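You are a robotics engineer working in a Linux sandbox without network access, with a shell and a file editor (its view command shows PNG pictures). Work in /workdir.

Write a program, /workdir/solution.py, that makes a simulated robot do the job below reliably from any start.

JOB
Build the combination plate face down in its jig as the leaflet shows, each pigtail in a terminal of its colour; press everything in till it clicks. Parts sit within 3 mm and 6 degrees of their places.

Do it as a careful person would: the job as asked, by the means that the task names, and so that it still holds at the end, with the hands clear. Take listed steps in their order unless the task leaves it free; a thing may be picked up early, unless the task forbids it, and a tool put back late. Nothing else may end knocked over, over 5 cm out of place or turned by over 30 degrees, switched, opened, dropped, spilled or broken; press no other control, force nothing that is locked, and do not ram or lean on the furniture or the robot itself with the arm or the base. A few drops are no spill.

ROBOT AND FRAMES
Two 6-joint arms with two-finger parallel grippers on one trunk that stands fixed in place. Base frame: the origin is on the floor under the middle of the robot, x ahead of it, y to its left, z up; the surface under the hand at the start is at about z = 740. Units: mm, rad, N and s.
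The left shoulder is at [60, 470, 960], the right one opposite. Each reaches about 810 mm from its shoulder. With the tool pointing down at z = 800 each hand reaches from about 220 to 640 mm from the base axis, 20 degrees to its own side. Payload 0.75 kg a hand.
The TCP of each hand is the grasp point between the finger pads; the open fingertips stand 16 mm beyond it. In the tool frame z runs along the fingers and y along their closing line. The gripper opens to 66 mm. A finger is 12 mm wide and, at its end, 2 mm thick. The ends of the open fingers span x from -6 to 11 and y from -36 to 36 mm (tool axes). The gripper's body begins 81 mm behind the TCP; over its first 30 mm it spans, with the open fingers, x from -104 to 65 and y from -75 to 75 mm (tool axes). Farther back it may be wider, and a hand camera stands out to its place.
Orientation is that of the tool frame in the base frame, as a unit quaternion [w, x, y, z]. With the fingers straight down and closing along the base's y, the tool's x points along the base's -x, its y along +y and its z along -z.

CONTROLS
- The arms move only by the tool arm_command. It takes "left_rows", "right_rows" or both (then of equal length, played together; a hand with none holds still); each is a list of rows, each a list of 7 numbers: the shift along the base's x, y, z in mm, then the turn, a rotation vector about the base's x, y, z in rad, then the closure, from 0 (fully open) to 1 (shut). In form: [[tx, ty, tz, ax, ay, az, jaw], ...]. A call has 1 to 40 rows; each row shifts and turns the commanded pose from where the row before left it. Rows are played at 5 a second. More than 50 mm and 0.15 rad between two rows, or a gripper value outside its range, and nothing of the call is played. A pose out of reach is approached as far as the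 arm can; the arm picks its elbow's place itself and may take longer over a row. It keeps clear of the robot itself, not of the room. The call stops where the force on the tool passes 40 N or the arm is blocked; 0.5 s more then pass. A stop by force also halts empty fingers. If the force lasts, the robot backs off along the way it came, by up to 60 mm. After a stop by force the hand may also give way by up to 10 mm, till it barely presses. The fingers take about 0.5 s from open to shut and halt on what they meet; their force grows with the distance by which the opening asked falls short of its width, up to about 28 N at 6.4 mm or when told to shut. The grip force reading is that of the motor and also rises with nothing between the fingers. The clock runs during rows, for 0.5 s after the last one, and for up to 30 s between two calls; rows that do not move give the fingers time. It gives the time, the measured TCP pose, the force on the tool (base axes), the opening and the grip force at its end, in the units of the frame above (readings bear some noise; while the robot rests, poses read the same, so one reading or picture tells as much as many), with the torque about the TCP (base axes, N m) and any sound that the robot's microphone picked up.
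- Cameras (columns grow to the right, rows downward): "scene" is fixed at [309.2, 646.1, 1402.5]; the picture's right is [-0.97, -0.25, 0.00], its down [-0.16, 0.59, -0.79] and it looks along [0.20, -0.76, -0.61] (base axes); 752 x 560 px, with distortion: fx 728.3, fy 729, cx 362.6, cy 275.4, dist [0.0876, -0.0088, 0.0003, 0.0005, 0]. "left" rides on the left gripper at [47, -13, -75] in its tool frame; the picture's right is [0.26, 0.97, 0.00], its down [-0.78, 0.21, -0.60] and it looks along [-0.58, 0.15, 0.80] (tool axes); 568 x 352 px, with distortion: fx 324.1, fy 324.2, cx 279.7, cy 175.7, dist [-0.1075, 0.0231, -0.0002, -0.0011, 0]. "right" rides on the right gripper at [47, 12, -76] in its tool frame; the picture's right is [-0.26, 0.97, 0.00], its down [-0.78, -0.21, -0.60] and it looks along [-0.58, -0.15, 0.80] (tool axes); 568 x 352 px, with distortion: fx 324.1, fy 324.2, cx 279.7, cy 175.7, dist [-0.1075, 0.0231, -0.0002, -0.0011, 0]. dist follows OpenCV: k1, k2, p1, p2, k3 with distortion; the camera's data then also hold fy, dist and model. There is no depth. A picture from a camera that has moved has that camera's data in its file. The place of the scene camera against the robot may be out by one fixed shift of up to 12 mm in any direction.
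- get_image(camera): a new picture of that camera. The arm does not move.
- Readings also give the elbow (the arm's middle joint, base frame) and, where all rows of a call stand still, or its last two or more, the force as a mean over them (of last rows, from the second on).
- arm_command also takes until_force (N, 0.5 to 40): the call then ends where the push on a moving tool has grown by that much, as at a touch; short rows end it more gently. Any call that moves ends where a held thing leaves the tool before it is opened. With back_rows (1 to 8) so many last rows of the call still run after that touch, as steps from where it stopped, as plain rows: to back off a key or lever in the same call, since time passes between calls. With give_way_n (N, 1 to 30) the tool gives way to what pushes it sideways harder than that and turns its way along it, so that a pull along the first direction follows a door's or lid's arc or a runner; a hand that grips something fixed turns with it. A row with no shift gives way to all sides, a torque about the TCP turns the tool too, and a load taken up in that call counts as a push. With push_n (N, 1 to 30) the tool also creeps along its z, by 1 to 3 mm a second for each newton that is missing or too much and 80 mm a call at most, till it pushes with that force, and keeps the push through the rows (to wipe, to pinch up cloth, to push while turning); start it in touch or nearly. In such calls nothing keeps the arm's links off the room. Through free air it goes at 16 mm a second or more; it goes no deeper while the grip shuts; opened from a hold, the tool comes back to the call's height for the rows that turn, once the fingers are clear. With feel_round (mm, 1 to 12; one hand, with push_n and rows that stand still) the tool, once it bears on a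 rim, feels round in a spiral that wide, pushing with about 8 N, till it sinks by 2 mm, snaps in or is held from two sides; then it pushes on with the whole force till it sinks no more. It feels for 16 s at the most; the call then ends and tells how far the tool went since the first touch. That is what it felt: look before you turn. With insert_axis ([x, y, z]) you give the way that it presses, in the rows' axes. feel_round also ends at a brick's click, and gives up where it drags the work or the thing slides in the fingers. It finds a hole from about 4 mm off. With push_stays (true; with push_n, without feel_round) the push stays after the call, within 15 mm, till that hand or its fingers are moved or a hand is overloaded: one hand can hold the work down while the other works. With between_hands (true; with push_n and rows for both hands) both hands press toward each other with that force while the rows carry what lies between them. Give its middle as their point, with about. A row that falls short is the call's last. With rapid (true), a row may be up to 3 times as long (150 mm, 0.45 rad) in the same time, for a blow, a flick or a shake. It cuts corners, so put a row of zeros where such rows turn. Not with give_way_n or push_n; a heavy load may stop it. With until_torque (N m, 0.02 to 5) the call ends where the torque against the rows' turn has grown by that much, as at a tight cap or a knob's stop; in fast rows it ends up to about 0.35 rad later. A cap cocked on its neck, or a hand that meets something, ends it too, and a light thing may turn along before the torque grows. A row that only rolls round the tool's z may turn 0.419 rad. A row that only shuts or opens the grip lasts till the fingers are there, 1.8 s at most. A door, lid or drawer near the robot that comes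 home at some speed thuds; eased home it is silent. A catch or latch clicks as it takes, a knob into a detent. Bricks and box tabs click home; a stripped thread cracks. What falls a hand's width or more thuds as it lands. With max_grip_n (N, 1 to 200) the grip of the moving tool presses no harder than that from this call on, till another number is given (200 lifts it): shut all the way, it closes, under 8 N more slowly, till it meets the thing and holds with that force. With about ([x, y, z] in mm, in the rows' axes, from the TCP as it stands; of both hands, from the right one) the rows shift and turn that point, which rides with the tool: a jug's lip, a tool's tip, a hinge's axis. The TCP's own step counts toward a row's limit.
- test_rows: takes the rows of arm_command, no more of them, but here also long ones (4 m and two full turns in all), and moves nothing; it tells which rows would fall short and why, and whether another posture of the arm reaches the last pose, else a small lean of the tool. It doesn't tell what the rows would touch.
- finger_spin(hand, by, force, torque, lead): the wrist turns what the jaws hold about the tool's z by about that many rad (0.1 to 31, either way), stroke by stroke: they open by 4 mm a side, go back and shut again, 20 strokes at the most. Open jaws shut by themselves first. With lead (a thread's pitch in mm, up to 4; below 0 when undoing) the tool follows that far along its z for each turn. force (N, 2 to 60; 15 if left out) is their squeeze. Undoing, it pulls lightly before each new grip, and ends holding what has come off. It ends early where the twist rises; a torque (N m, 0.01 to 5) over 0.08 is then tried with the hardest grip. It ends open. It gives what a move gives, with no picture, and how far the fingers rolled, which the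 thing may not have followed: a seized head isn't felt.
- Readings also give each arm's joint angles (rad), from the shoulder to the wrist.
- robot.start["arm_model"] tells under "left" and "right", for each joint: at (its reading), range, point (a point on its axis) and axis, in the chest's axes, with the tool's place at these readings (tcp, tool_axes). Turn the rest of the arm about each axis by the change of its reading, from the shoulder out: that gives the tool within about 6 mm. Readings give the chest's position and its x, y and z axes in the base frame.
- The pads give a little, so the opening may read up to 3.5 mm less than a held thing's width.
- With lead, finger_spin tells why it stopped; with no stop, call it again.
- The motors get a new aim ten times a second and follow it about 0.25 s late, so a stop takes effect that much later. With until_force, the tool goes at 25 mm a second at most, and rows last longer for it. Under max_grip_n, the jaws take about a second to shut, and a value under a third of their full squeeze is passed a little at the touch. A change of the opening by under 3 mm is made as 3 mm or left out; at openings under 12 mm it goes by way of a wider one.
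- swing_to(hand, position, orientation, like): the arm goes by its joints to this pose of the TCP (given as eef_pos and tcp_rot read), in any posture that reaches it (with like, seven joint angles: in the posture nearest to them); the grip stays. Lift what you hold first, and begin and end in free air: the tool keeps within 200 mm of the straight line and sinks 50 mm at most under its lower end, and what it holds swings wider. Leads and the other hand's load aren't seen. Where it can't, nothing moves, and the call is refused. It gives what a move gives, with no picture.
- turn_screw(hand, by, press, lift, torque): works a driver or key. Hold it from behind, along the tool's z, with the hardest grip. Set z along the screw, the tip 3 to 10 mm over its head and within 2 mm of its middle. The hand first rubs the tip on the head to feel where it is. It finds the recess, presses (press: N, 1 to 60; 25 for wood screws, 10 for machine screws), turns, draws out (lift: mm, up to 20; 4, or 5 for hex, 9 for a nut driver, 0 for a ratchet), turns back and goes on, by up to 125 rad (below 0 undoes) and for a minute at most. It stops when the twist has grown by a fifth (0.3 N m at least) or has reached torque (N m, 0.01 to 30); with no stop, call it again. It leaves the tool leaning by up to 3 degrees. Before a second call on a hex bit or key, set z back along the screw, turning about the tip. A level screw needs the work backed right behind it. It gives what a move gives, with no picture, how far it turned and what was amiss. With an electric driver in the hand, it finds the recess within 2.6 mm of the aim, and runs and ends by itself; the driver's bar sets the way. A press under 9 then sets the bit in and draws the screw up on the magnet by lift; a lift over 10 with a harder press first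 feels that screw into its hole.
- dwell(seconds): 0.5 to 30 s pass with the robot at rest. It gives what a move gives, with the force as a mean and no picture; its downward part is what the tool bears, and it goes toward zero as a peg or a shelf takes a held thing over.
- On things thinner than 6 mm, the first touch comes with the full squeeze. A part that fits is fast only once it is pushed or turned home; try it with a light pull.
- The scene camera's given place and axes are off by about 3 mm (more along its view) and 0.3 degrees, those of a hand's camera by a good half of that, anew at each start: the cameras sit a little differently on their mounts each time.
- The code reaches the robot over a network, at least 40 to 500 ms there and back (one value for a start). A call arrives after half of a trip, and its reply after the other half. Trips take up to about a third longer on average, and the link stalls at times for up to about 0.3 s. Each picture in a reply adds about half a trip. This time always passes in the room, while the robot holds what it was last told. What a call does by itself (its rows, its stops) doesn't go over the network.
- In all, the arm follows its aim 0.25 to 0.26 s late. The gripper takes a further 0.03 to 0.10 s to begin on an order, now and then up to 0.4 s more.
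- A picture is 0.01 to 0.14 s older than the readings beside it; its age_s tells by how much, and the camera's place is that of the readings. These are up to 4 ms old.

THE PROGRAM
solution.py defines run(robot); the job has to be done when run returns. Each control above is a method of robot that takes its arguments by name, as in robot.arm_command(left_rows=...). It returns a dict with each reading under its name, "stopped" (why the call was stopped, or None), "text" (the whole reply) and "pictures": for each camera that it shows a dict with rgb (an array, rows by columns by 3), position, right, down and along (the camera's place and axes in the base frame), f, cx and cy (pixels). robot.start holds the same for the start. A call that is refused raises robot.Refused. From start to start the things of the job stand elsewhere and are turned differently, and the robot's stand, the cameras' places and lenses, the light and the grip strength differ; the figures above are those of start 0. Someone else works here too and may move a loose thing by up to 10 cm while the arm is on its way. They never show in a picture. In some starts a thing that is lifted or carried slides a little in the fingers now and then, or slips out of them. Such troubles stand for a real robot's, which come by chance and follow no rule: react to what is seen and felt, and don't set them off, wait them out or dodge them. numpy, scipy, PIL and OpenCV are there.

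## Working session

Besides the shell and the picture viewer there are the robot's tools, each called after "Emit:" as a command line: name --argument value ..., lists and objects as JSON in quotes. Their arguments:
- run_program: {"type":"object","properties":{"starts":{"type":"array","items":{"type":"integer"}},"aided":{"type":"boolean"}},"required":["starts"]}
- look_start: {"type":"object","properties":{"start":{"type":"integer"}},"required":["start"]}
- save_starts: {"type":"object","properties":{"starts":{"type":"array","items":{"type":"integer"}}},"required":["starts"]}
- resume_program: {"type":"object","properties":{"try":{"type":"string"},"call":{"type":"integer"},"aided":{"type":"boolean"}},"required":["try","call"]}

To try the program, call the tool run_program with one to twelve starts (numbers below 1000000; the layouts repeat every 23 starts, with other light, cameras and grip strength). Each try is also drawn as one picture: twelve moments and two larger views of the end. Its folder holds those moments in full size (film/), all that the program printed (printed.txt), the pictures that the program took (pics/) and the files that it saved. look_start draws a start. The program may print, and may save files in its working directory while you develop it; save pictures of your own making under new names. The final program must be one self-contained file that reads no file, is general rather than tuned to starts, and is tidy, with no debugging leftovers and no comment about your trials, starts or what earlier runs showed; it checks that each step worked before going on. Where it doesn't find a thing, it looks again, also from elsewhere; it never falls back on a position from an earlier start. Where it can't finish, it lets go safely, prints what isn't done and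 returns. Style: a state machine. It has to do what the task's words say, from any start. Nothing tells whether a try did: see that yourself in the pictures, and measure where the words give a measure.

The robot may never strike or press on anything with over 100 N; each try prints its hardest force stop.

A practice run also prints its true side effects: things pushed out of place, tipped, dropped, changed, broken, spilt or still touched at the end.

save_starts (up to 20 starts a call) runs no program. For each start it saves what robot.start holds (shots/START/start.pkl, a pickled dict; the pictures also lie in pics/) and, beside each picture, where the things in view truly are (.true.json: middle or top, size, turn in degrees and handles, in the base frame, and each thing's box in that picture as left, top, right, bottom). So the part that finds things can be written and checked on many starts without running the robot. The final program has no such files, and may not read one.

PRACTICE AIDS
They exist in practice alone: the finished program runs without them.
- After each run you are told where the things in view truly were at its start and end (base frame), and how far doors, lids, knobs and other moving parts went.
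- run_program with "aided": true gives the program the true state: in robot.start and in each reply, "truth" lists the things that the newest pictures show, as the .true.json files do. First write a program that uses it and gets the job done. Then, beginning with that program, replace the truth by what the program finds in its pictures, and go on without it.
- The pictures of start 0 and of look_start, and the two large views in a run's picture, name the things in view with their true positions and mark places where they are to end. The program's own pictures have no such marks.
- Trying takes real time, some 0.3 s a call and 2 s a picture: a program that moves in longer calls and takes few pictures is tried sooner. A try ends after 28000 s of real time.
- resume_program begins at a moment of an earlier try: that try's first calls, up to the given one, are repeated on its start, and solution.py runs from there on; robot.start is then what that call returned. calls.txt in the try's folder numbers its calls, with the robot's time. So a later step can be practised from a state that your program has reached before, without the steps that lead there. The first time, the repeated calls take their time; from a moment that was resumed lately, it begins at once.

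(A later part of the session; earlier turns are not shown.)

Emit:
run_program --starts '[0,9,12,3,7,20,1,11]'

```text
start 0: the program ran to its end; ended at 801 s after 480 calls; force stops 1, the hardest at 40 N; side effects: none; picture: runs/038_start0/film.png
truly, at the start (base frame, mm): white face plate middle [313.0, -52.0, 744.0], turned 64.0 degrees; black module frame middle [558.0, 168.0, 761.0], turned -129.0 degrees; white socket module middle [311.0, -208.0, 751.0], turned 84.0 degrees; cream switch module middle [624.0, -107.0, 751.0], turned 88.0 degrees; grey bell push module middle [628.0, -34.0, 751.0], turned 68.0 degrees; blue pigtail middle [548.0, -168.0, 788.0], turned -90.0 degrees; green pigtail middle [549.0, -200.0, 788.0], turned -90.0 degrees; red pigtail middle [511.0, -167.0, 788.0], turned -90.0 degrees; black pigtail middle [548.0, -232.0, 788.0], turned -90.0 degrees; brown pigtail middle [511.0, -198.0, 788.0], turned -90.0 degrees; yellow pigtail middle [547.0, -264.0, 788.0], turned -90.0 degrees; white pigtail middle [512.0, -232.0, 788.0], turned -90.0 degrees; third blue terminal lever middle [443.0, -364.0, 776.0], turned to 60.0 degrees (shut 0.0, open 60.0); third orange terminal lever middle [460.0, -356.0, 776.0], turned to 60.0 degrees (shut 0.0, open 60.0); second blue terminal lever middle [452.0, -382.0, 776.0], turned to 60.0 degrees (shut 0.0, open 60.0); second orange terminal lever middle [469.0, -374.0, 776.0], turned to 60.0 degrees (shut 0.0, open 60.0)
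truly, at the end (base frame, mm): white face plate middle [330.0, -52.0, 744.0], turned -120.0 degrees; black module frame middle [330.0, -52.0, 750.0], turned -120.0 degrees; white socket module middle [342.0, -31.0, 761.0], turned -120.0 degrees; cream switch module middle [624.0, -107.0, 751.0], turned 88.0 degrees; grey bell push module middle [628.0, -34.0, 751.0], turned 68.0 degrees; blue pigtail middle [548.0, -168.0, 788.0], turned -90.0 degrees; green pigtail middle [549.0, -200.0, 788.0], turned -90.0 degrees; red pigtail middle [511.0, -167.0, 788.0], turned -90.0 degrees; black pigtail middle [548.0, -232.0, 788.0], turned -90.0 degrees; brown pigtail middle [511.0, -198.0, 788.0], turned -90.0 degrees; yellow pigtail middle [547.0, -264.0, 788.0], turned -90.0 degrees; white pigtail middle [512.0, -232.0, 788.0], turned -90.0 degrees; second blue terminal lever middle [452.0, -382.0, 776.0], turned to 60.0 degrees (shut 0.0, open 60.0); third blue terminal lever middle [443.0, -364.0, 776.0], turned to 60.0 degrees (shut 0.0, open 60.0); first blue terminal lever middle [460.0, -399.0, 776.0], turned to 60.0 degrees (shut 0.0, open 60.0); second orange terminal lever middle [469.0, -374.0, 776.0], turned to 60.0 degrees (shut 0.0, open 60.0)
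truly, parts that move: third blue terminal lever turns from 0 (shut) to 60 (open) degrees: 60 at the start, 60 to 60 on the way, 60 at the end; third orange terminal lever turns from 0 (shut) to 60 (open) degrees: 60 at the start, 60 to 60 on the way, 60 at the end; second blue terminal lever turns from 0 (shut) to 60 (open) degrees: 60 at the start, 60 to 60 on the way, 60 at the end; second orange terminal lever turns from 0 (shut) to 60 (open) degrees: 60 at the start, 60 to 60 on the way, 60 at the end; first blue terminal lever turns from 0 (shut) to 60 (open) degrees: 60 at the start, 60 to 60 on the way, 60 at the end

start 9: the program ran to its end; ended at 2252 s after 1477 calls; force stops 0; side effects: none; picture: runs/038_start9/film.png
truly, at the start (base frame, mm): white face plate middle [377.0, 196.0, 753.0], turned 158.0 degrees; black module frame middle [597.0, 317.0, 759.0], turned -46.0 degrees; white socket module middle [348.0, -57.0, 751.0], turned -10.0 degrees; cream switch module middle [324.0, 72.0, 751.0], turned -81.0 degrees; grey bell push module middle [397.0, 95.0, 751.0], turned -48.0 degrees; blue pigtail middle [548.0, -68.0, 788.0], turned -90.0 degrees; green pigtail middle [549.0, -100.0, 788.0], turned -90.0 degrees; red pigtail middle [511.0, -67.0, 788.0], turned -90.0 degrees; black pigtail middle [548.0, -132.0, 788.0], turned -90.0 degrees; brown pigtail middle [511.0, -98.0, 788.0], turned -90.0 degrees; yellow pigtail middle [547.0, -164.0, 788.0], turned -90.0 degrees; white pigtail middle [512.0, -132.0, 788.0], turned -90.0 degrees; third blue terminal lever middle [443.0, -264.0, 776.0], turned to 60.0 degrees (shut 0.0, open 60.0); third orange terminal lever middle [460.0, -256.0, 776.0], turned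 to 60.0 degrees (shut 0.0, open 60.0); second blue terminal lever middle [452.0, -282.0, 776.0], turned to 60.0 degrees (shut 0.0, open 60.0); second orange terminal lever middle [469.0, -274.0, 776.0], turned to 60.0 degrees (shut 0.0, open 60.0)
truly, at the end (base frame, mm): white face plate middle [490.0, 70.0, 762.0], turned 90.0 degrees; black module frame middle [490.0, 70.0, 768.0], turned -90.0 degrees; white socket module middle [490.0, 94.0, 775.0], turned -90.0 degrees; cream switch module middle [490.0, 71.0, 776.0], turned -90.0 degrees; grey bell push module middle [490.0, 47.0, 775.0], turned -90.0 degrees; blue pigtail middle [503.0, 94.0, 819.0], turned -18.0 degrees; green pigtail middle [490.0, 94.0, 819.0], turned -45.0 degrees; red pigtail middle [477.0, 94.0, 819.0], turned -42.0 degrees; black pigtail middle [500.0, 73.0, 820.0], turned -30.0 degrees; brown pigtail middle [480.0, 73.0, 820.0], turned -136.0 degrees; yellow pigtail middle [500.0, 48.0, 819.0], turned -133.0 degrees; white pigtail middle [480.0, 48.0, 819.0], turned -28.0 degrees; first blue terminal lever middle [460.0, -299.0, 776.0], turned to 60.0 degrees (shut 0.0, open 60.0); second blue terminal lever middle [452.0, -282.0, 776.0], turned to 60.0 degrees (shut 0.0, open 60.0); third blue terminal lever middle [443.0, -264.0, 776.0], turned to 60.0 degrees (shut 0.0, open 60.0); first orange terminal lever middle [477.0, -292.0, 776.0], turned to 60.0 degrees (shut 0.0, open 60.0)
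truly, parts that move: third blue terminal lever turns from 0 (shut) to 60 (open) degrees: 60 at the start, 60 to 60 on the way, 60 at the end; third orange terminal lever turns from 0 (shut) to 60 (open) degrees: 60 at the start, 60 to 60 on the way, 60 at the end; second blue terminal lever turns from 0 (shut) to 60 (open) degrees: 60 at the start, 60 to 60 on the way, 60 at the end; second orange terminal lever turns from 0 (shut) to 60 (open) degrees: 60 at the start, 60 to 60 on the way, 60 at the end; first orange terminal lever turns from 0 (shut) to 60 (open) degrees: 60 at the start, 60 to 60 on the way, 60 at the end; first blue terminal lever turns from 0 (shut) to 60 (open) degrees: 60 at the start, 60 to 60 on the way, 60 at the end

start 12: the program ran to its end; ended at 3077 s after 1806 calls; force stops 2, the hardest at 40 N; side effects: none; picture: runs/038_start12/film.png
truly, at the start (base frame, mm): white face plate middle [440.0, 130.0, 753.0], turned 148.0 degrees; black module frame middle [588.0, 222.0, 758.0], turned 92.0 degrees; white socket module middle [621.0, -343.0, 751.0], turned -126.0 degrees; cream switch module middle [684.0, -186.0, 751.0], turned -76.0 degrees; grey bell push module middle [311.0, -253.0, 751.0], turned -59.0 degrees; blue pigtail middle [598.0, -168.0, 788.0], turned -90.0 degrees; green pigtail middle [599.0, -200.0, 788.0], turned -90.0 degrees; red pigtail middle [561.0, -167.0, 788.0], turned -90.0 degrees; black pigtail middle [598.0, -232.0, 788.0], turned -90.0 degrees; brown pigtail middle [561.0, -199.0, 788.0], turned -90.0 degrees; yellow pigtail middle [597.0, -264.0, 788.0], turned -90.0 degrees; white pigtail middle [562.0, -232.0, 788.0], turned -90.0 degrees; third blue terminal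 lever middle [493.0, -364.0, 776.0], turned to 60.0 degrees (shut 0.0, open 60.0); third orange terminal lever middle [510.0, -356.0, 776.0], turned to 60.0 degrees (shut 0.0, open 60.0); second blue terminal lever middle [501.0, -382.0, 776.0], turned to 60.0 degrees (shut 0.0, open 60.0); second orange terminal lever middle [519.0, -374.0, 776.0], turned to 60.0 degrees (shut 0.0, open 60.0)
truly, at the end (base frame, mm): white face plate middle [541.0, -29.0, 762.0], turned -90.0 degrees; black module frame middle [541.0, -29.0, 768.0], turned -90.0 degrees; white socket module middle [541.0, -5.0, 775.0], turned -89.0 degrees; cream switch module middle [541.0, -29.0, 775.0], turned -89.0 degrees; grey bell push module middle [540.0, -53.0, 776.0], turned -90.0 degrees; blue pigtail middle [554.0, -5.0, 819.0], turned -44.0 degrees; green pigtail middle [541.0, -5.0, 819.0], turned -77.0 degrees; red pigtail middle [528.0, -6.0, 819.0], turned -55.0 degrees; black pigtail middle [610.0, -167.0, 764.0], turned -4.0 degrees; brown pigtail middle [561.0, -199.0, 788.0], turned -90.0 degrees; yellow pigtail middle [597.0, -264.0, 788.0], turned -90.0 degrees; white pigtail middle [560.0, -231.0, 788.0], turned -90.0 degrees; third blue terminal lever middle [493.0, -364.0, 776.0], turned to 60.0 degrees (shut 0.0, open 60.0); second blue terminal lever middle [501.0, -382.0, 776.0], turned to 60.0 degrees (shut 0.0, open 60.0); first blue terminal lever middle [510.0, -400.0, 776.0], turned to 60.0 degrees (shut 0.0, open 60.0); third orange terminal lever middle [510.0, -356.0, 776.0], turned to 60.0 degrees (shut 0.0, open 60.0)
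truly, parts that move: third blue terminal lever turns from 0 (shut) to 60 (open) degrees: 60 at the start, 60 to 60 on the way, 60 at the end; third orange terminal lever turns from 0 (shut) to 60 (open) degrees: 60 at the start, 60 to 60 on the way, 60 at the end; second blue terminal lever turns from 0 (shut) to 60 (open) degrees: 60 at the start, 60 to 60 on the way, 60 at the end; second orange terminal lever turns from 0 (shut) to 60 (open) degrees: 60 at the start, 60 to 60 on the way, 60 at the end; first blue terminal lever turns from 0 (shut) to 60 (open) degrees: 60 at the start, 60 to 60 on the way, 60 at the end; first orange terminal lever turns from 0 (shut) to 60 (open) degrees: 60 at the start, 60 to 60 on the way, 60 at the end

start 3: the program ran to its end; ended at 2078 s after 1324 calls; force stops 0; side effects: none; picture: runs/038_start3/film.png
truly, at the start (base frame, mm): white face plate middle [357.0, 42.0, 753.0], turned 12.0 degrees; black module frame middle [530.0, 46.0, 759.0], turned -7.0 degrees; white socket module middle [426.0, -310.0, 751.0], turned 9.0 degrees; cream switch module middle [407.0, -222.0, 751.0], turned 76.0 degrees; grey bell push module middle [620.0, -69.0, 751.0], turned 71.0 degrees; blue pigtail middle [548.0, -218.0, 788.0], turned -90.0 degrees; green pigtail middle [549.0, -250.0, 788.0], turned -90.0 degrees; red pigtail middle [511.0, -217.0, 788.0], turned -90.0 degrees; black pigtail middle [548.0, -282.0, 788.0], turned -90.0 degrees; brown pigtail middle [511.0, -248.0, 788.0], turned -90.0 degrees; yellow pigtail middle [547.0, -314.0, 788.0], turned -90.0 degrees; white pigtail middle [512.0, -282.0, 788.0], turned -90.0 degrees; third orange terminal lever middle [460.0, -406.0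, 776.0], turned to 60.0 degrees (shut 0.0, open 60.0); third blue terminal lever middle [443.0, -414.0, 776.0], turned to 60.0 degrees (shut 0.0, open 60.0); second orange terminal lever middle [469.0, -424.0, 776.0], turned to 60.0 degrees (shut 0.0, open 60.0); second blue terminal lever middle [452.0, -432.0, 776.0], turned to 60.0 degrees (shut 0.0, open 60.0)
truly, at the end (base frame, mm): white face plate middle [491.0, -79.0, 762.0], turned -90.0 degrees; black module frame middle [491.0, -79.0, 768.0], turned -90.0 degrees; white socket module middle [491.0, -55.0, 775.0], turned -90.0 degrees; cream switch module middle [491.0, -79.0, 775.0], turned -90.0 degrees; grey bell push module middle [491.0, -103.0, 775.0], turned -90.0 degrees; blue pigtail middle [504.0, -55.0, 819.0], turned -141.0 degrees; green pigtail middle [491.0, -55.0, 819.0], turned -75.0 degrees; red pigtail middle [478.0, -55.0, 819.0], turned -150.0 degrees; black pigtail middle [501.0, -79.0, 819.0], turned 125.0 degrees; brown pigtail middle [481.0, -79.0, 819.0], turned 152.0 degrees; yellow pigtail middle [501.0, -102.0, 819.0], turned 163.0 degrees; white pigtail middle [481.0, -103.0, 819.0], turned -48.0 degrees; third blue terminal lever middle [443.0, -414.0, 776.0], turned to 60.0 degrees (shut 0.0, open 60.0); second blue terminal lever middle [452.0, -432.0, 776.0], turned to 60.0 degrees (shut 0.0, open 60.0); first blue terminal lever middle [460.0, -449.0, 776.0], turned to 60.0 degrees (shut 0.0, open 60.0); third orange terminal lever middle [460.0, -406.0, 776.0], turned to 60.0 degrees (shut 0.0, open 60.0)
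truly, parts that move: third orange terminal lever turns from 0 (shut) to 60 (open) degrees: 60 at the start, 60 to 60 on the way, 60 at the end; third blue terminal lever turns from 0 (shut) to 60 (open) degrees: 60 at the start, 60 to 60 on the way, 60 at the end; second orange terminal lever turns from 0 (shut) to 60 (open) degrees: 60 at the start, 60 to 60 on the way, 60 at the end; second blue terminal lever turns from 0 (shut) to 60 (open) degrees: 60 at the start, 60 to 60 on the way, 60 at the end; first blue terminal lever turns from 0 (shut) to 60 (open) degrees: 60 at the start, 60 to 60 on the way, 60 at the end; first orange terminal lever turns from 0 (shut) to 60 (open) degrees: 60 at the start, 60 to 60 on the way, 60 at the end

start 7: the program ran to its end; ended at 2661 s after 1642 calls; force stops 0; side effects: none; picture: runs/038_start7/film.png
truly, at the start (base frame, mm): white face plate middle [465.0, 159.0, 753.0], turned 35.0 degrees; black module frame middle [658.0, 129.0, 756.0], turned 108.0 degrees; white socket module middle [412.0, -183.0, 751.0], turned -142.0 degrees; cream switch module middle [515.0, -206.0, 757.0], turned 97.0 degrees; grey bell push module middle [389.0, 2.0, 751.0], turned -21.0 degrees; blue pigtail middle [598.0, -218.0, 788.0], turned -90.0 degrees; green pigtail middle [599.0, -250.0, 788.0], turned -90.0 degrees; red pigtail middle [561.0, -217.0, 788.0], turned -90.0 degrees; black pigtail middle [598.0, -282.0, 788.0], turned -90.0 degrees; brown pigtail middle [561.0, -249.0, 788.0], turned -90.0 degrees; yellow pigtail middle [597.0, -314.0, 788.0], turned -90.0 degrees; white pigtail middle [562.0, -282.0, 788.0], turned -90.0 degrees; third blue terminal lever middle [493.0,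 -414.0, 776.0], turned to 60.0 degrees (shut 0.0, open 60.0); third orange terminal lever middle [510.0, -406.0, 776.0], turned to 60.0 degrees (shut 0.0, open 60.0); second blue terminal lever middle [501.0, -432.0, 776.0], turned to 60.0 degrees (shut 0.0, open 60.0); second orange terminal lever middle [519.0, -424.0, 776.0], turned to 60.0 degrees (shut 0.0, open 60.0)
truly, at the end (base frame, mm): white face plate middle [541.0, -79.0, 762.0], turned -90.0 degrees; black module frame middle [541.0, -79.0, 768.0], turned -90.0 degrees; white socket module middle [541.0, -55.0, 775.0], turned -91.0 degrees; cream switch module middle [541.0, -79.0, 775.0], turned -90.0 degrees; grey bell push module middle [541.0, -103.0, 775.0], turned -90.0 degrees; blue pigtail middle [554.0, -56.0, 819.0], turned -138.0 degrees; green pigtail middle [541.0, -55.0, 819.0], turned -64.0 degrees; red pigtail middle [528.0, -55.0, 819.0], turned -15.0 degrees; black pigtail middle [551.0, -79.0, 819.0], turned -37.0 degrees; brown pigtail middle [531.0, -79.0, 819.0], turned 36.0 degrees; yellow pigtail middle [551.0, -103.0, 819.0], turned -10.0 degrees; white pigtail middle [512.0, -311.0, 752.0], turned 131.0 degrees; third orange terminal lever middle [510.0, -406.0, 776.0], turned to 60.0 degrees (shut 0.0, open 60.0); third blue terminal lever middle [493.0, -414.0, 776.0], turned to 60.0 degrees (shut 0.0, open 60.0); second orange terminal lever middle [519.0, -424.0, 776.0], turned to 60.0 degrees (shut 0.0, open 60.0); second blue terminal lever middle [501.0, -432.0, 776.0], turned to 60.0 degrees (shut 0.0, open 60.0)
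truly, parts that move: third blue terminal lever turns from 0 (shut) to 60 (open) degrees: 60 at the start, 60 to 60 on the way, 60 at the end; third orange terminal lever turns from 0 (shut) to 60 (open) degrees: 60 at the start, 60 to 60 on the way, 60 at the end; second blue terminal lever turns from 0 (shut) to 60 (open) degrees: 60 at the start, 60 to 60 on the way, 60 at the end; second orange terminal lever turns from 0 (shut) to 60 (open) degrees: 60 at the start, 60 to 60 on the way, 60 at the end; first blue terminal lever turns from 0 (shut) to 60 (open) degrees: 60 at the start, 60 to 60 on the way, 60 at the end; first orange terminal lever turns from 0 (shut) to 60 (open) degrees: 60 at the start, 60 to 60 on the way, 60 at the end

start 20: the program ran to its end; ended at 2747 s after 1592 calls; force stops 0; side effects: none; picture: runs/038_start20/film.png
truly, at the start (base frame, mm): white face plate middle [448.0, 265.0, 756.0], turned -96.0 degrees; black module frame middle [339.0, 86.0, 748.0], turned 0.0 degrees; white socket module middle [609.0, -120.0, 751.0], turned -145.0 degrees; cream switch module middle [565.0, -298.0, 751.0], turned -68.0 degrees; grey bell push module middle [355.0, -106.0, 751.0], turned -165.0 degrees; blue pigtail middle [548.0, -118.0, 788.0], turned -90.0 degrees; green pigtail middle [549.0, -150.0, 788.0], turned -90.0 degrees; red pigtail middle [511.0, -117.0, 788.0], turned -90.0 degrees; black pigtail middle [548.0, -182.0, 788.0], turned -90.0 degrees; brown pigtail middle [511.0, -148.0, 788.0], turned -90.0 degrees; yellow pigtail middle [547.0, -214.0, 788.0], turned -90.0 degrees; white pigtail middle [512.0, -182.0, 788.0], turned -90.0 degrees; third blue terminal lever middle [443.0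, -314.0, 776.0], turned to 60.0 degrees (shut 0.0, open 60.0); third orange terminal lever middle [460.0, -306.0, 776.0], turned to 60.0 degrees (shut 0.0, open 60.0); second blue terminal lever middle [452.0, -332.0, 776.0], turned to 60.0 degrees (shut 0.0, open 60.0); second orange terminal lever middle [469.0, -324.0, 776.0], turned to 60.0 degrees (shut 0.0, open 60.0)
truly, at the end (base frame, mm): white face plate middle [489.0, 20.0, 762.0], turned 90.0 degrees; black module frame middle [489.0, 20.0, 768.0], turned -90.0 degrees; white socket module middle [489.0, 44.0, 775.0], turned -90.0 degrees; cream switch module middle [489.0, 20.0, 775.0], turned -90.0 degrees; grey bell push module middle [490.0, -4.0, 775.0], turned -90.0 degrees; blue pigtail middle [502.0, 44.0, 819.0], turned -38.0 degrees; green pigtail middle [489.0, 44.0, 819.0], turned -43.0 degrees; red pigtail middle [476.0, 44.0, 819.0], turned -51.0 degrees; black pigtail middle [499.0, 20.0, 819.0], turned -38.0 degrees; brown pigtail middle [479.0, 20.0, 819.0], turned -119.0 degrees; yellow pigtail middle [511.0, -211.0, 788.0], turned -61.0 degrees; white pigtail middle [512.0, -182.0, 788.0], turned -90.0 degrees; first blue terminal lever middle [460.0, -349.0, 776.0], turned to 60.0 degrees (shut 0.0, open 60.0); second blue terminal lever middle [452.0, -332.0, 776.0], turned to 60.0 degrees (shut 0.0, open 60.0); third blue terminal lever middle [443.0, -314.0, 776.0], turned to 60.0 degrees (shut 0.0, open 60.0); first orange terminal lever middle [477.0, -342.0, 776.0], turned to 60.0 degrees (shut 0.0, open 60.0)
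truly, parts that move: third blue terminal lever turns from 0 (shut) to 60 (open) degrees: 60 at the start, 60 to 60 on the way, 60 at the end; third orange terminal lever turns from 0 (shut) to 60 (open) degrees: 60 at the start, 60 to 60 on the way, 60 at the end; second blue terminal lever turns from 0 (shut) to 60 (open) degrees: 60 at the start, 60 to 60 on the way, 60 at the end; second orange terminal lever turns from 0 (shut) to 60 (open) degrees: 60 at the start, 60 to 60 on the way, 60 at the end; first blue terminal lever turns from 0 (shut) to 60 (open) degrees: 60 at the start, 60 to 60 on the way, 60 at the end; first orange terminal lever turns from 0 (shut) to 60 (open) degrees: 60 at the start, 60 to 60 on the way, 60 at the end

start 1: the program ran to its end; ended at 2713 s after 1632 calls; force stops 2, the hardest at 45 N; side effects: none; picture: runs/038_start1/film.png
truly, at the start (base frame, mm): white face plate middle [375.0, -47.0, 744.0], turned 73.0 degrees; black module frame middle [533.0, 211.0, 760.0], turned 37.0 degrees; white socket module middle [653.0, -69.0, 751.0], turned 132.0 degrees; cream switch module middle [491.0, -237.0, 751.0], turned 121.0 degrees; grey bell push module middle [657.0, -263.0, 751.0], turned -56.0 degrees; blue pigtail middle [598.0, -168.0, 788.0], turned -90.0 degrees; green pigtail middle [599.0, -200.0, 788.0], turned -90.0 degrees; red pigtail middle [561.0, -167.0, 788.0], turned -90.0 degrees; black pigtail middle [598.0, -232.0, 788.0], turned -90.0 degrees; brown pigtail middle [561.0, -199.0, 788.0], turned -90.0 degrees; yellow pigtail middle [597.0, -264.0, 788.0], turned -90.0 degrees; white pigtail middle [562.0, -232.0, 788.0], turned -90.0 degrees; third blue terminal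 lever middle [493.0, -364.0, 776.0], turned to 60.0 degrees (shut 0.0, open 60.0); third orange terminal lever middle [510.0, -356.0, 776.0], turned to 60.0 degrees (shut 0.0, open 60.0); second blue terminal lever middle [501.0, -382.0, 776.0], turned to 60.0 degrees (shut 0.0, open 60.0); second orange terminal lever middle [519.0, -374.0, 776.0], turned to 60.0 degrees (shut 0.0, open 60.0)
truly, at the end (base frame, mm): white face plate middle [541.0, -30.0, 762.0], turned 90.0 degrees; black module frame middle [541.0, -30.0, 768.0], turned -90.0 degrees; white socket module middle [541.0, -6.0, 775.0], turned -90.0 degrees; cream switch module middle [541.0, -30.0, 775.0], turned -90.0 degrees; grey bell push module middle [541.0, -54.0, 775.0], turned -90.0 degrees; blue pigtail middle [554.0, -6.0, 819.0], turned -132.0 degrees; green pigtail middle [541.0, -6.0, 819.0], turned -74.0 degrees; red pigtail middle [528.0, -6.0, 819.0], turned -35.0 degrees; black pigtail middle [551.0, -30.0, 819.0], turned -42.0 degrees; brown pigtail middle [531.0, -30.0, 819.0], turned -120.0 degrees; yellow pigtail middle [551.0, -53.0, 819.0], turned -74.0 degrees; white pigtail middle [639.0, -173.0, 755.0], turned 152.0 degrees; third orange terminal lever middle [510.0, -356.0, 776.0], turned to 60.0 degrees (shut 0.0, open 60.0); third blue terminal lever middle [493.0, -364.0, 776.0], turned to 60.0 degrees (shut 0.0, open 60.0); second orange terminal lever middle [519.0, -374.0, 776.0], turned to 60.0 degrees (shut 0.0, open 60.0); second blue terminal lever middle [501.0, -382.0, 776.0], turned to 60.0 degrees (shut 0.0, open 60.0)
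truly, parts that move: third blue terminal lever turns from 0 (shut) to 60 (open) degrees: 60 at the start, 60 to 60 on the way, 60 at the end; third orange terminal lever turns from 0 (shut) to 60 (open) degrees: 60 at the start, 60 to 60 on the way, 60 at the end; second blue terminal lever turns from 0 (shut) to 60 (open) degrees: 60 at the start, 60 to 60 on the way, 60 at the end; second orange terminal lever turns from 0 (shut) to 60 (open) degrees: 60 at the start, 60 to 60 on the way, 60 at the end; first blue terminal lever turns from 0 (shut) to 60 (open) degrees: 60 at the start, 60 to 60 on the way, 60 at the end; first orange terminal lever turns from 0 (shut) to 60 (open) degrees: 60 at the start, 60 to 60 on the way, 60 at the end

start 11: the program ran to its end; ended at 1577 s after 994 calls; force stops 0; side effects: none; picture: runs/038_start11/film.png
truly, at the start (base frame, mm): white face plate middle [501.0, 119.0, 755.0], turned 37.0 degrees; black module frame middle [665.0, -255.0, 748.0], turned 78.0 degrees; white socket module middle [422.0, -183.0, 751.0], turned -139.0 degrees; cream switch module middle [429.0, -54.0, 751.0], turned -7.0 degrees; grey bell push module middle [348.0, -13.0, 751.0], turned -178.0 degrees; blue pigtail middle [598.0, -268.0, 788.0], turned -90.0 degrees; green pigtail middle [599.0, -300.0, 788.0], turned -90.0 degrees; red pigtail middle [561.0, -267.0, 788.0], turned -90.0 degrees; black pigtail middle [598.0, -332.0, 788.0], turned -90.0 degrees; brown pigtail middle [561.0, -298.0, 788.0], turned -90.0 degrees; yellow pigtail middle [597.0, -364.0, 788.0], turned -90.0 degrees; white pigtail middle [562.0, -332.0, 788.0], turned -90.0 degrees; third blue terminal lever middle [493.0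, -464.0, 776.0], turned to 60.0 degrees (shut 0.0, open 60.0); third orange terminal lever middle [510.0, -456.0, 776.0], turned to 60.0 degrees (shut 0.0, open 60.0); second blue terminal lever middle [502.0, -482.0, 776.0], turned to 60.0 degrees (shut 0.0, open 60.0); second orange terminal lever middle [519.0, -474.0, 776.0], turned to 60.0 degrees (shut 0.0, open 60.0)
truly, at the end (base frame, mm): white face plate middle [541.0, -130.0, 762.0], turned 90.0 degrees; black module frame middle [541.0, -130.0, 768.0], turned -90.0 degrees; white socket module middle [541.0, -106.0, 775.0], turned -90.0 degrees; cream switch module middle [541.0, -130.0, 776.0], turned -90.0 degrees; grey bell push module middle [541.0, -154.0, 775.0], turned -90.0 degrees; blue pigtail middle [554.0, -107.0, 819.0], turned -153.0 degrees; green pigtail middle [518.0, -364.0, 753.0], turned -105.0 degrees; red pigtail middle [561.0, -267.0, 788.0], turned -90.0 degrees; black pigtail middle [598.0, -332.0, 788.0], turned -90.0 degrees; brown pigtail middle [561.0, -298.0, 788.0], turned -90.0 degrees; yellow pigtail middle [597.0, -364.0, 788.0], turned -90.0 degrees; white pigtail middle [562.0, -332.0, 788.0], turned -90.0 degrees; third orange terminal lever middle [510.0, -456.0, 776.0], turned to 60.0 degrees (shut 0.0, open 60.0); third blue terminal lever middle [493.0, -464.0, 776.0], turned to 60.0 degrees (shut 0.0, open 60.0); second orange terminal lever middle [519.0, -474.0, 776.0], turned to 60.0 degrees (shut 0.0, open 60.0); second blue terminal lever middle [502.0, -482.0, 776.0], turned to 60.0 degrees (shut 0.0, open 60.0)
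truly, parts that move: third blue terminal lever turns from 0 (shut) to 60 (open) degrees: 60 at the start, 60 to 60 on the way, 60 at the end; third orange terminal lever turns from 0 (shut) to 60 (open) degrees: 60 at the start, 60 to 60 on the way, 60 at the end; second blue terminal lever turns from 0 (shut) to 60 (open) degrees: 60 at the start, 60 to 60 on the way, 60 at the end; second orange terminal lever turns from 0 (shut) to 60 (open) degrees: 60 at the start, 60 to 60 on the way, 60 at the end; first blue terminal lever turns from 0 (shut) to 60 (open) degrees: 60 at the start, 60 to 60 on the way, 60 at the end; first orange terminal lever turns from 0 (shut) to 60 (open) degrees: 60 at the start, 60 to 60 on the way, 60 at the end
```

```bash
cd /workdir; cat sm.sh seg.sh; wc -l src/*.py; ./sm.sh 038 110 | head -120
```

```text
#!/bin/sh
# summary of a batch: sm.sh 038
for d in /workdir/runs/$1_start*; do echo "== ${d##*/}: $(grep -E "Step|Trouble|Traceback|Error|done" $d/out.txt | cut -c1-80 | sed 's/Step: //; s/fit pigtail/P/; s/fit module/M/; s/Trouble: /!/' | awk '/!|Err|Trace/{printf "%s; ",$0;next}{n=$1;$1="";printf "%s;",$0}END{print n}' | sed 's/ look round; lay plate; lay frame; try frame;/ ok4;/; s/read pigtails/read/' | cut -c1-${2:-600})"; done
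#!/bin/sh
# usage: seg.sh RUN_START FROM TO [out|all] [width]
awk -v a=$2 -v b=$3 '/^\[[0-9]+\]/{n=substr($1,2)+0} n>=a&&n<b' /workdir/runs/$1/${4:-out}.txt | cut -c1-${5:-130}
  198 src/10_geometry.py
  122 src/20_arm.py
  209 src/30_vision.py
   66 src/32_colours.py
  162 src/35_shapes.py
  264 src/40_motion.py
  156 src/50_plan.py
  193 src/55_find.py
  220 src/60_bench.py
  219 src/70_hands.py
  269 src/80_job.py
 2078 total
== 038_start0:  ok4; click frame; M;[368] !the socket has turned too far in the hand;  M;[415] !the plate was not seen well; 
== 038_start1:  ok4; turn frame; lay frame; try frame; click frame; M; M; M; M; read; P;[866] !the blue pigtail has turned to
== 038_start11:  ok4;[288] !the module is no longer there;  try frame; turn frame; lay frame; try frame; click frame; M; M; M;
== 038_start12:  ok4;[256] !the module is no longer there;  try frame; turn frame; lay frame; try frame; click frame; M; M; M;
== 038_start20:  ok4; turn frame; lay frame; try frame; click frame; M; M; M;[743] !the bell push has turned too far in the ha
== 038_start3:  ok4; click frame; M; M; M; M; read; P; P; P; P; P; P; P; P; check;[1253]
== 038_start7:  ok4;[345] !the right arm was stopped on its way: stopped in row 6 (right han;  try frame; click frame; M; M;[
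== 038_start9:  ok4; click frame; M; M; M; M; read; P; P; P; P; P; P; P;[1030] !the white pigtail has turned too far in the h
```

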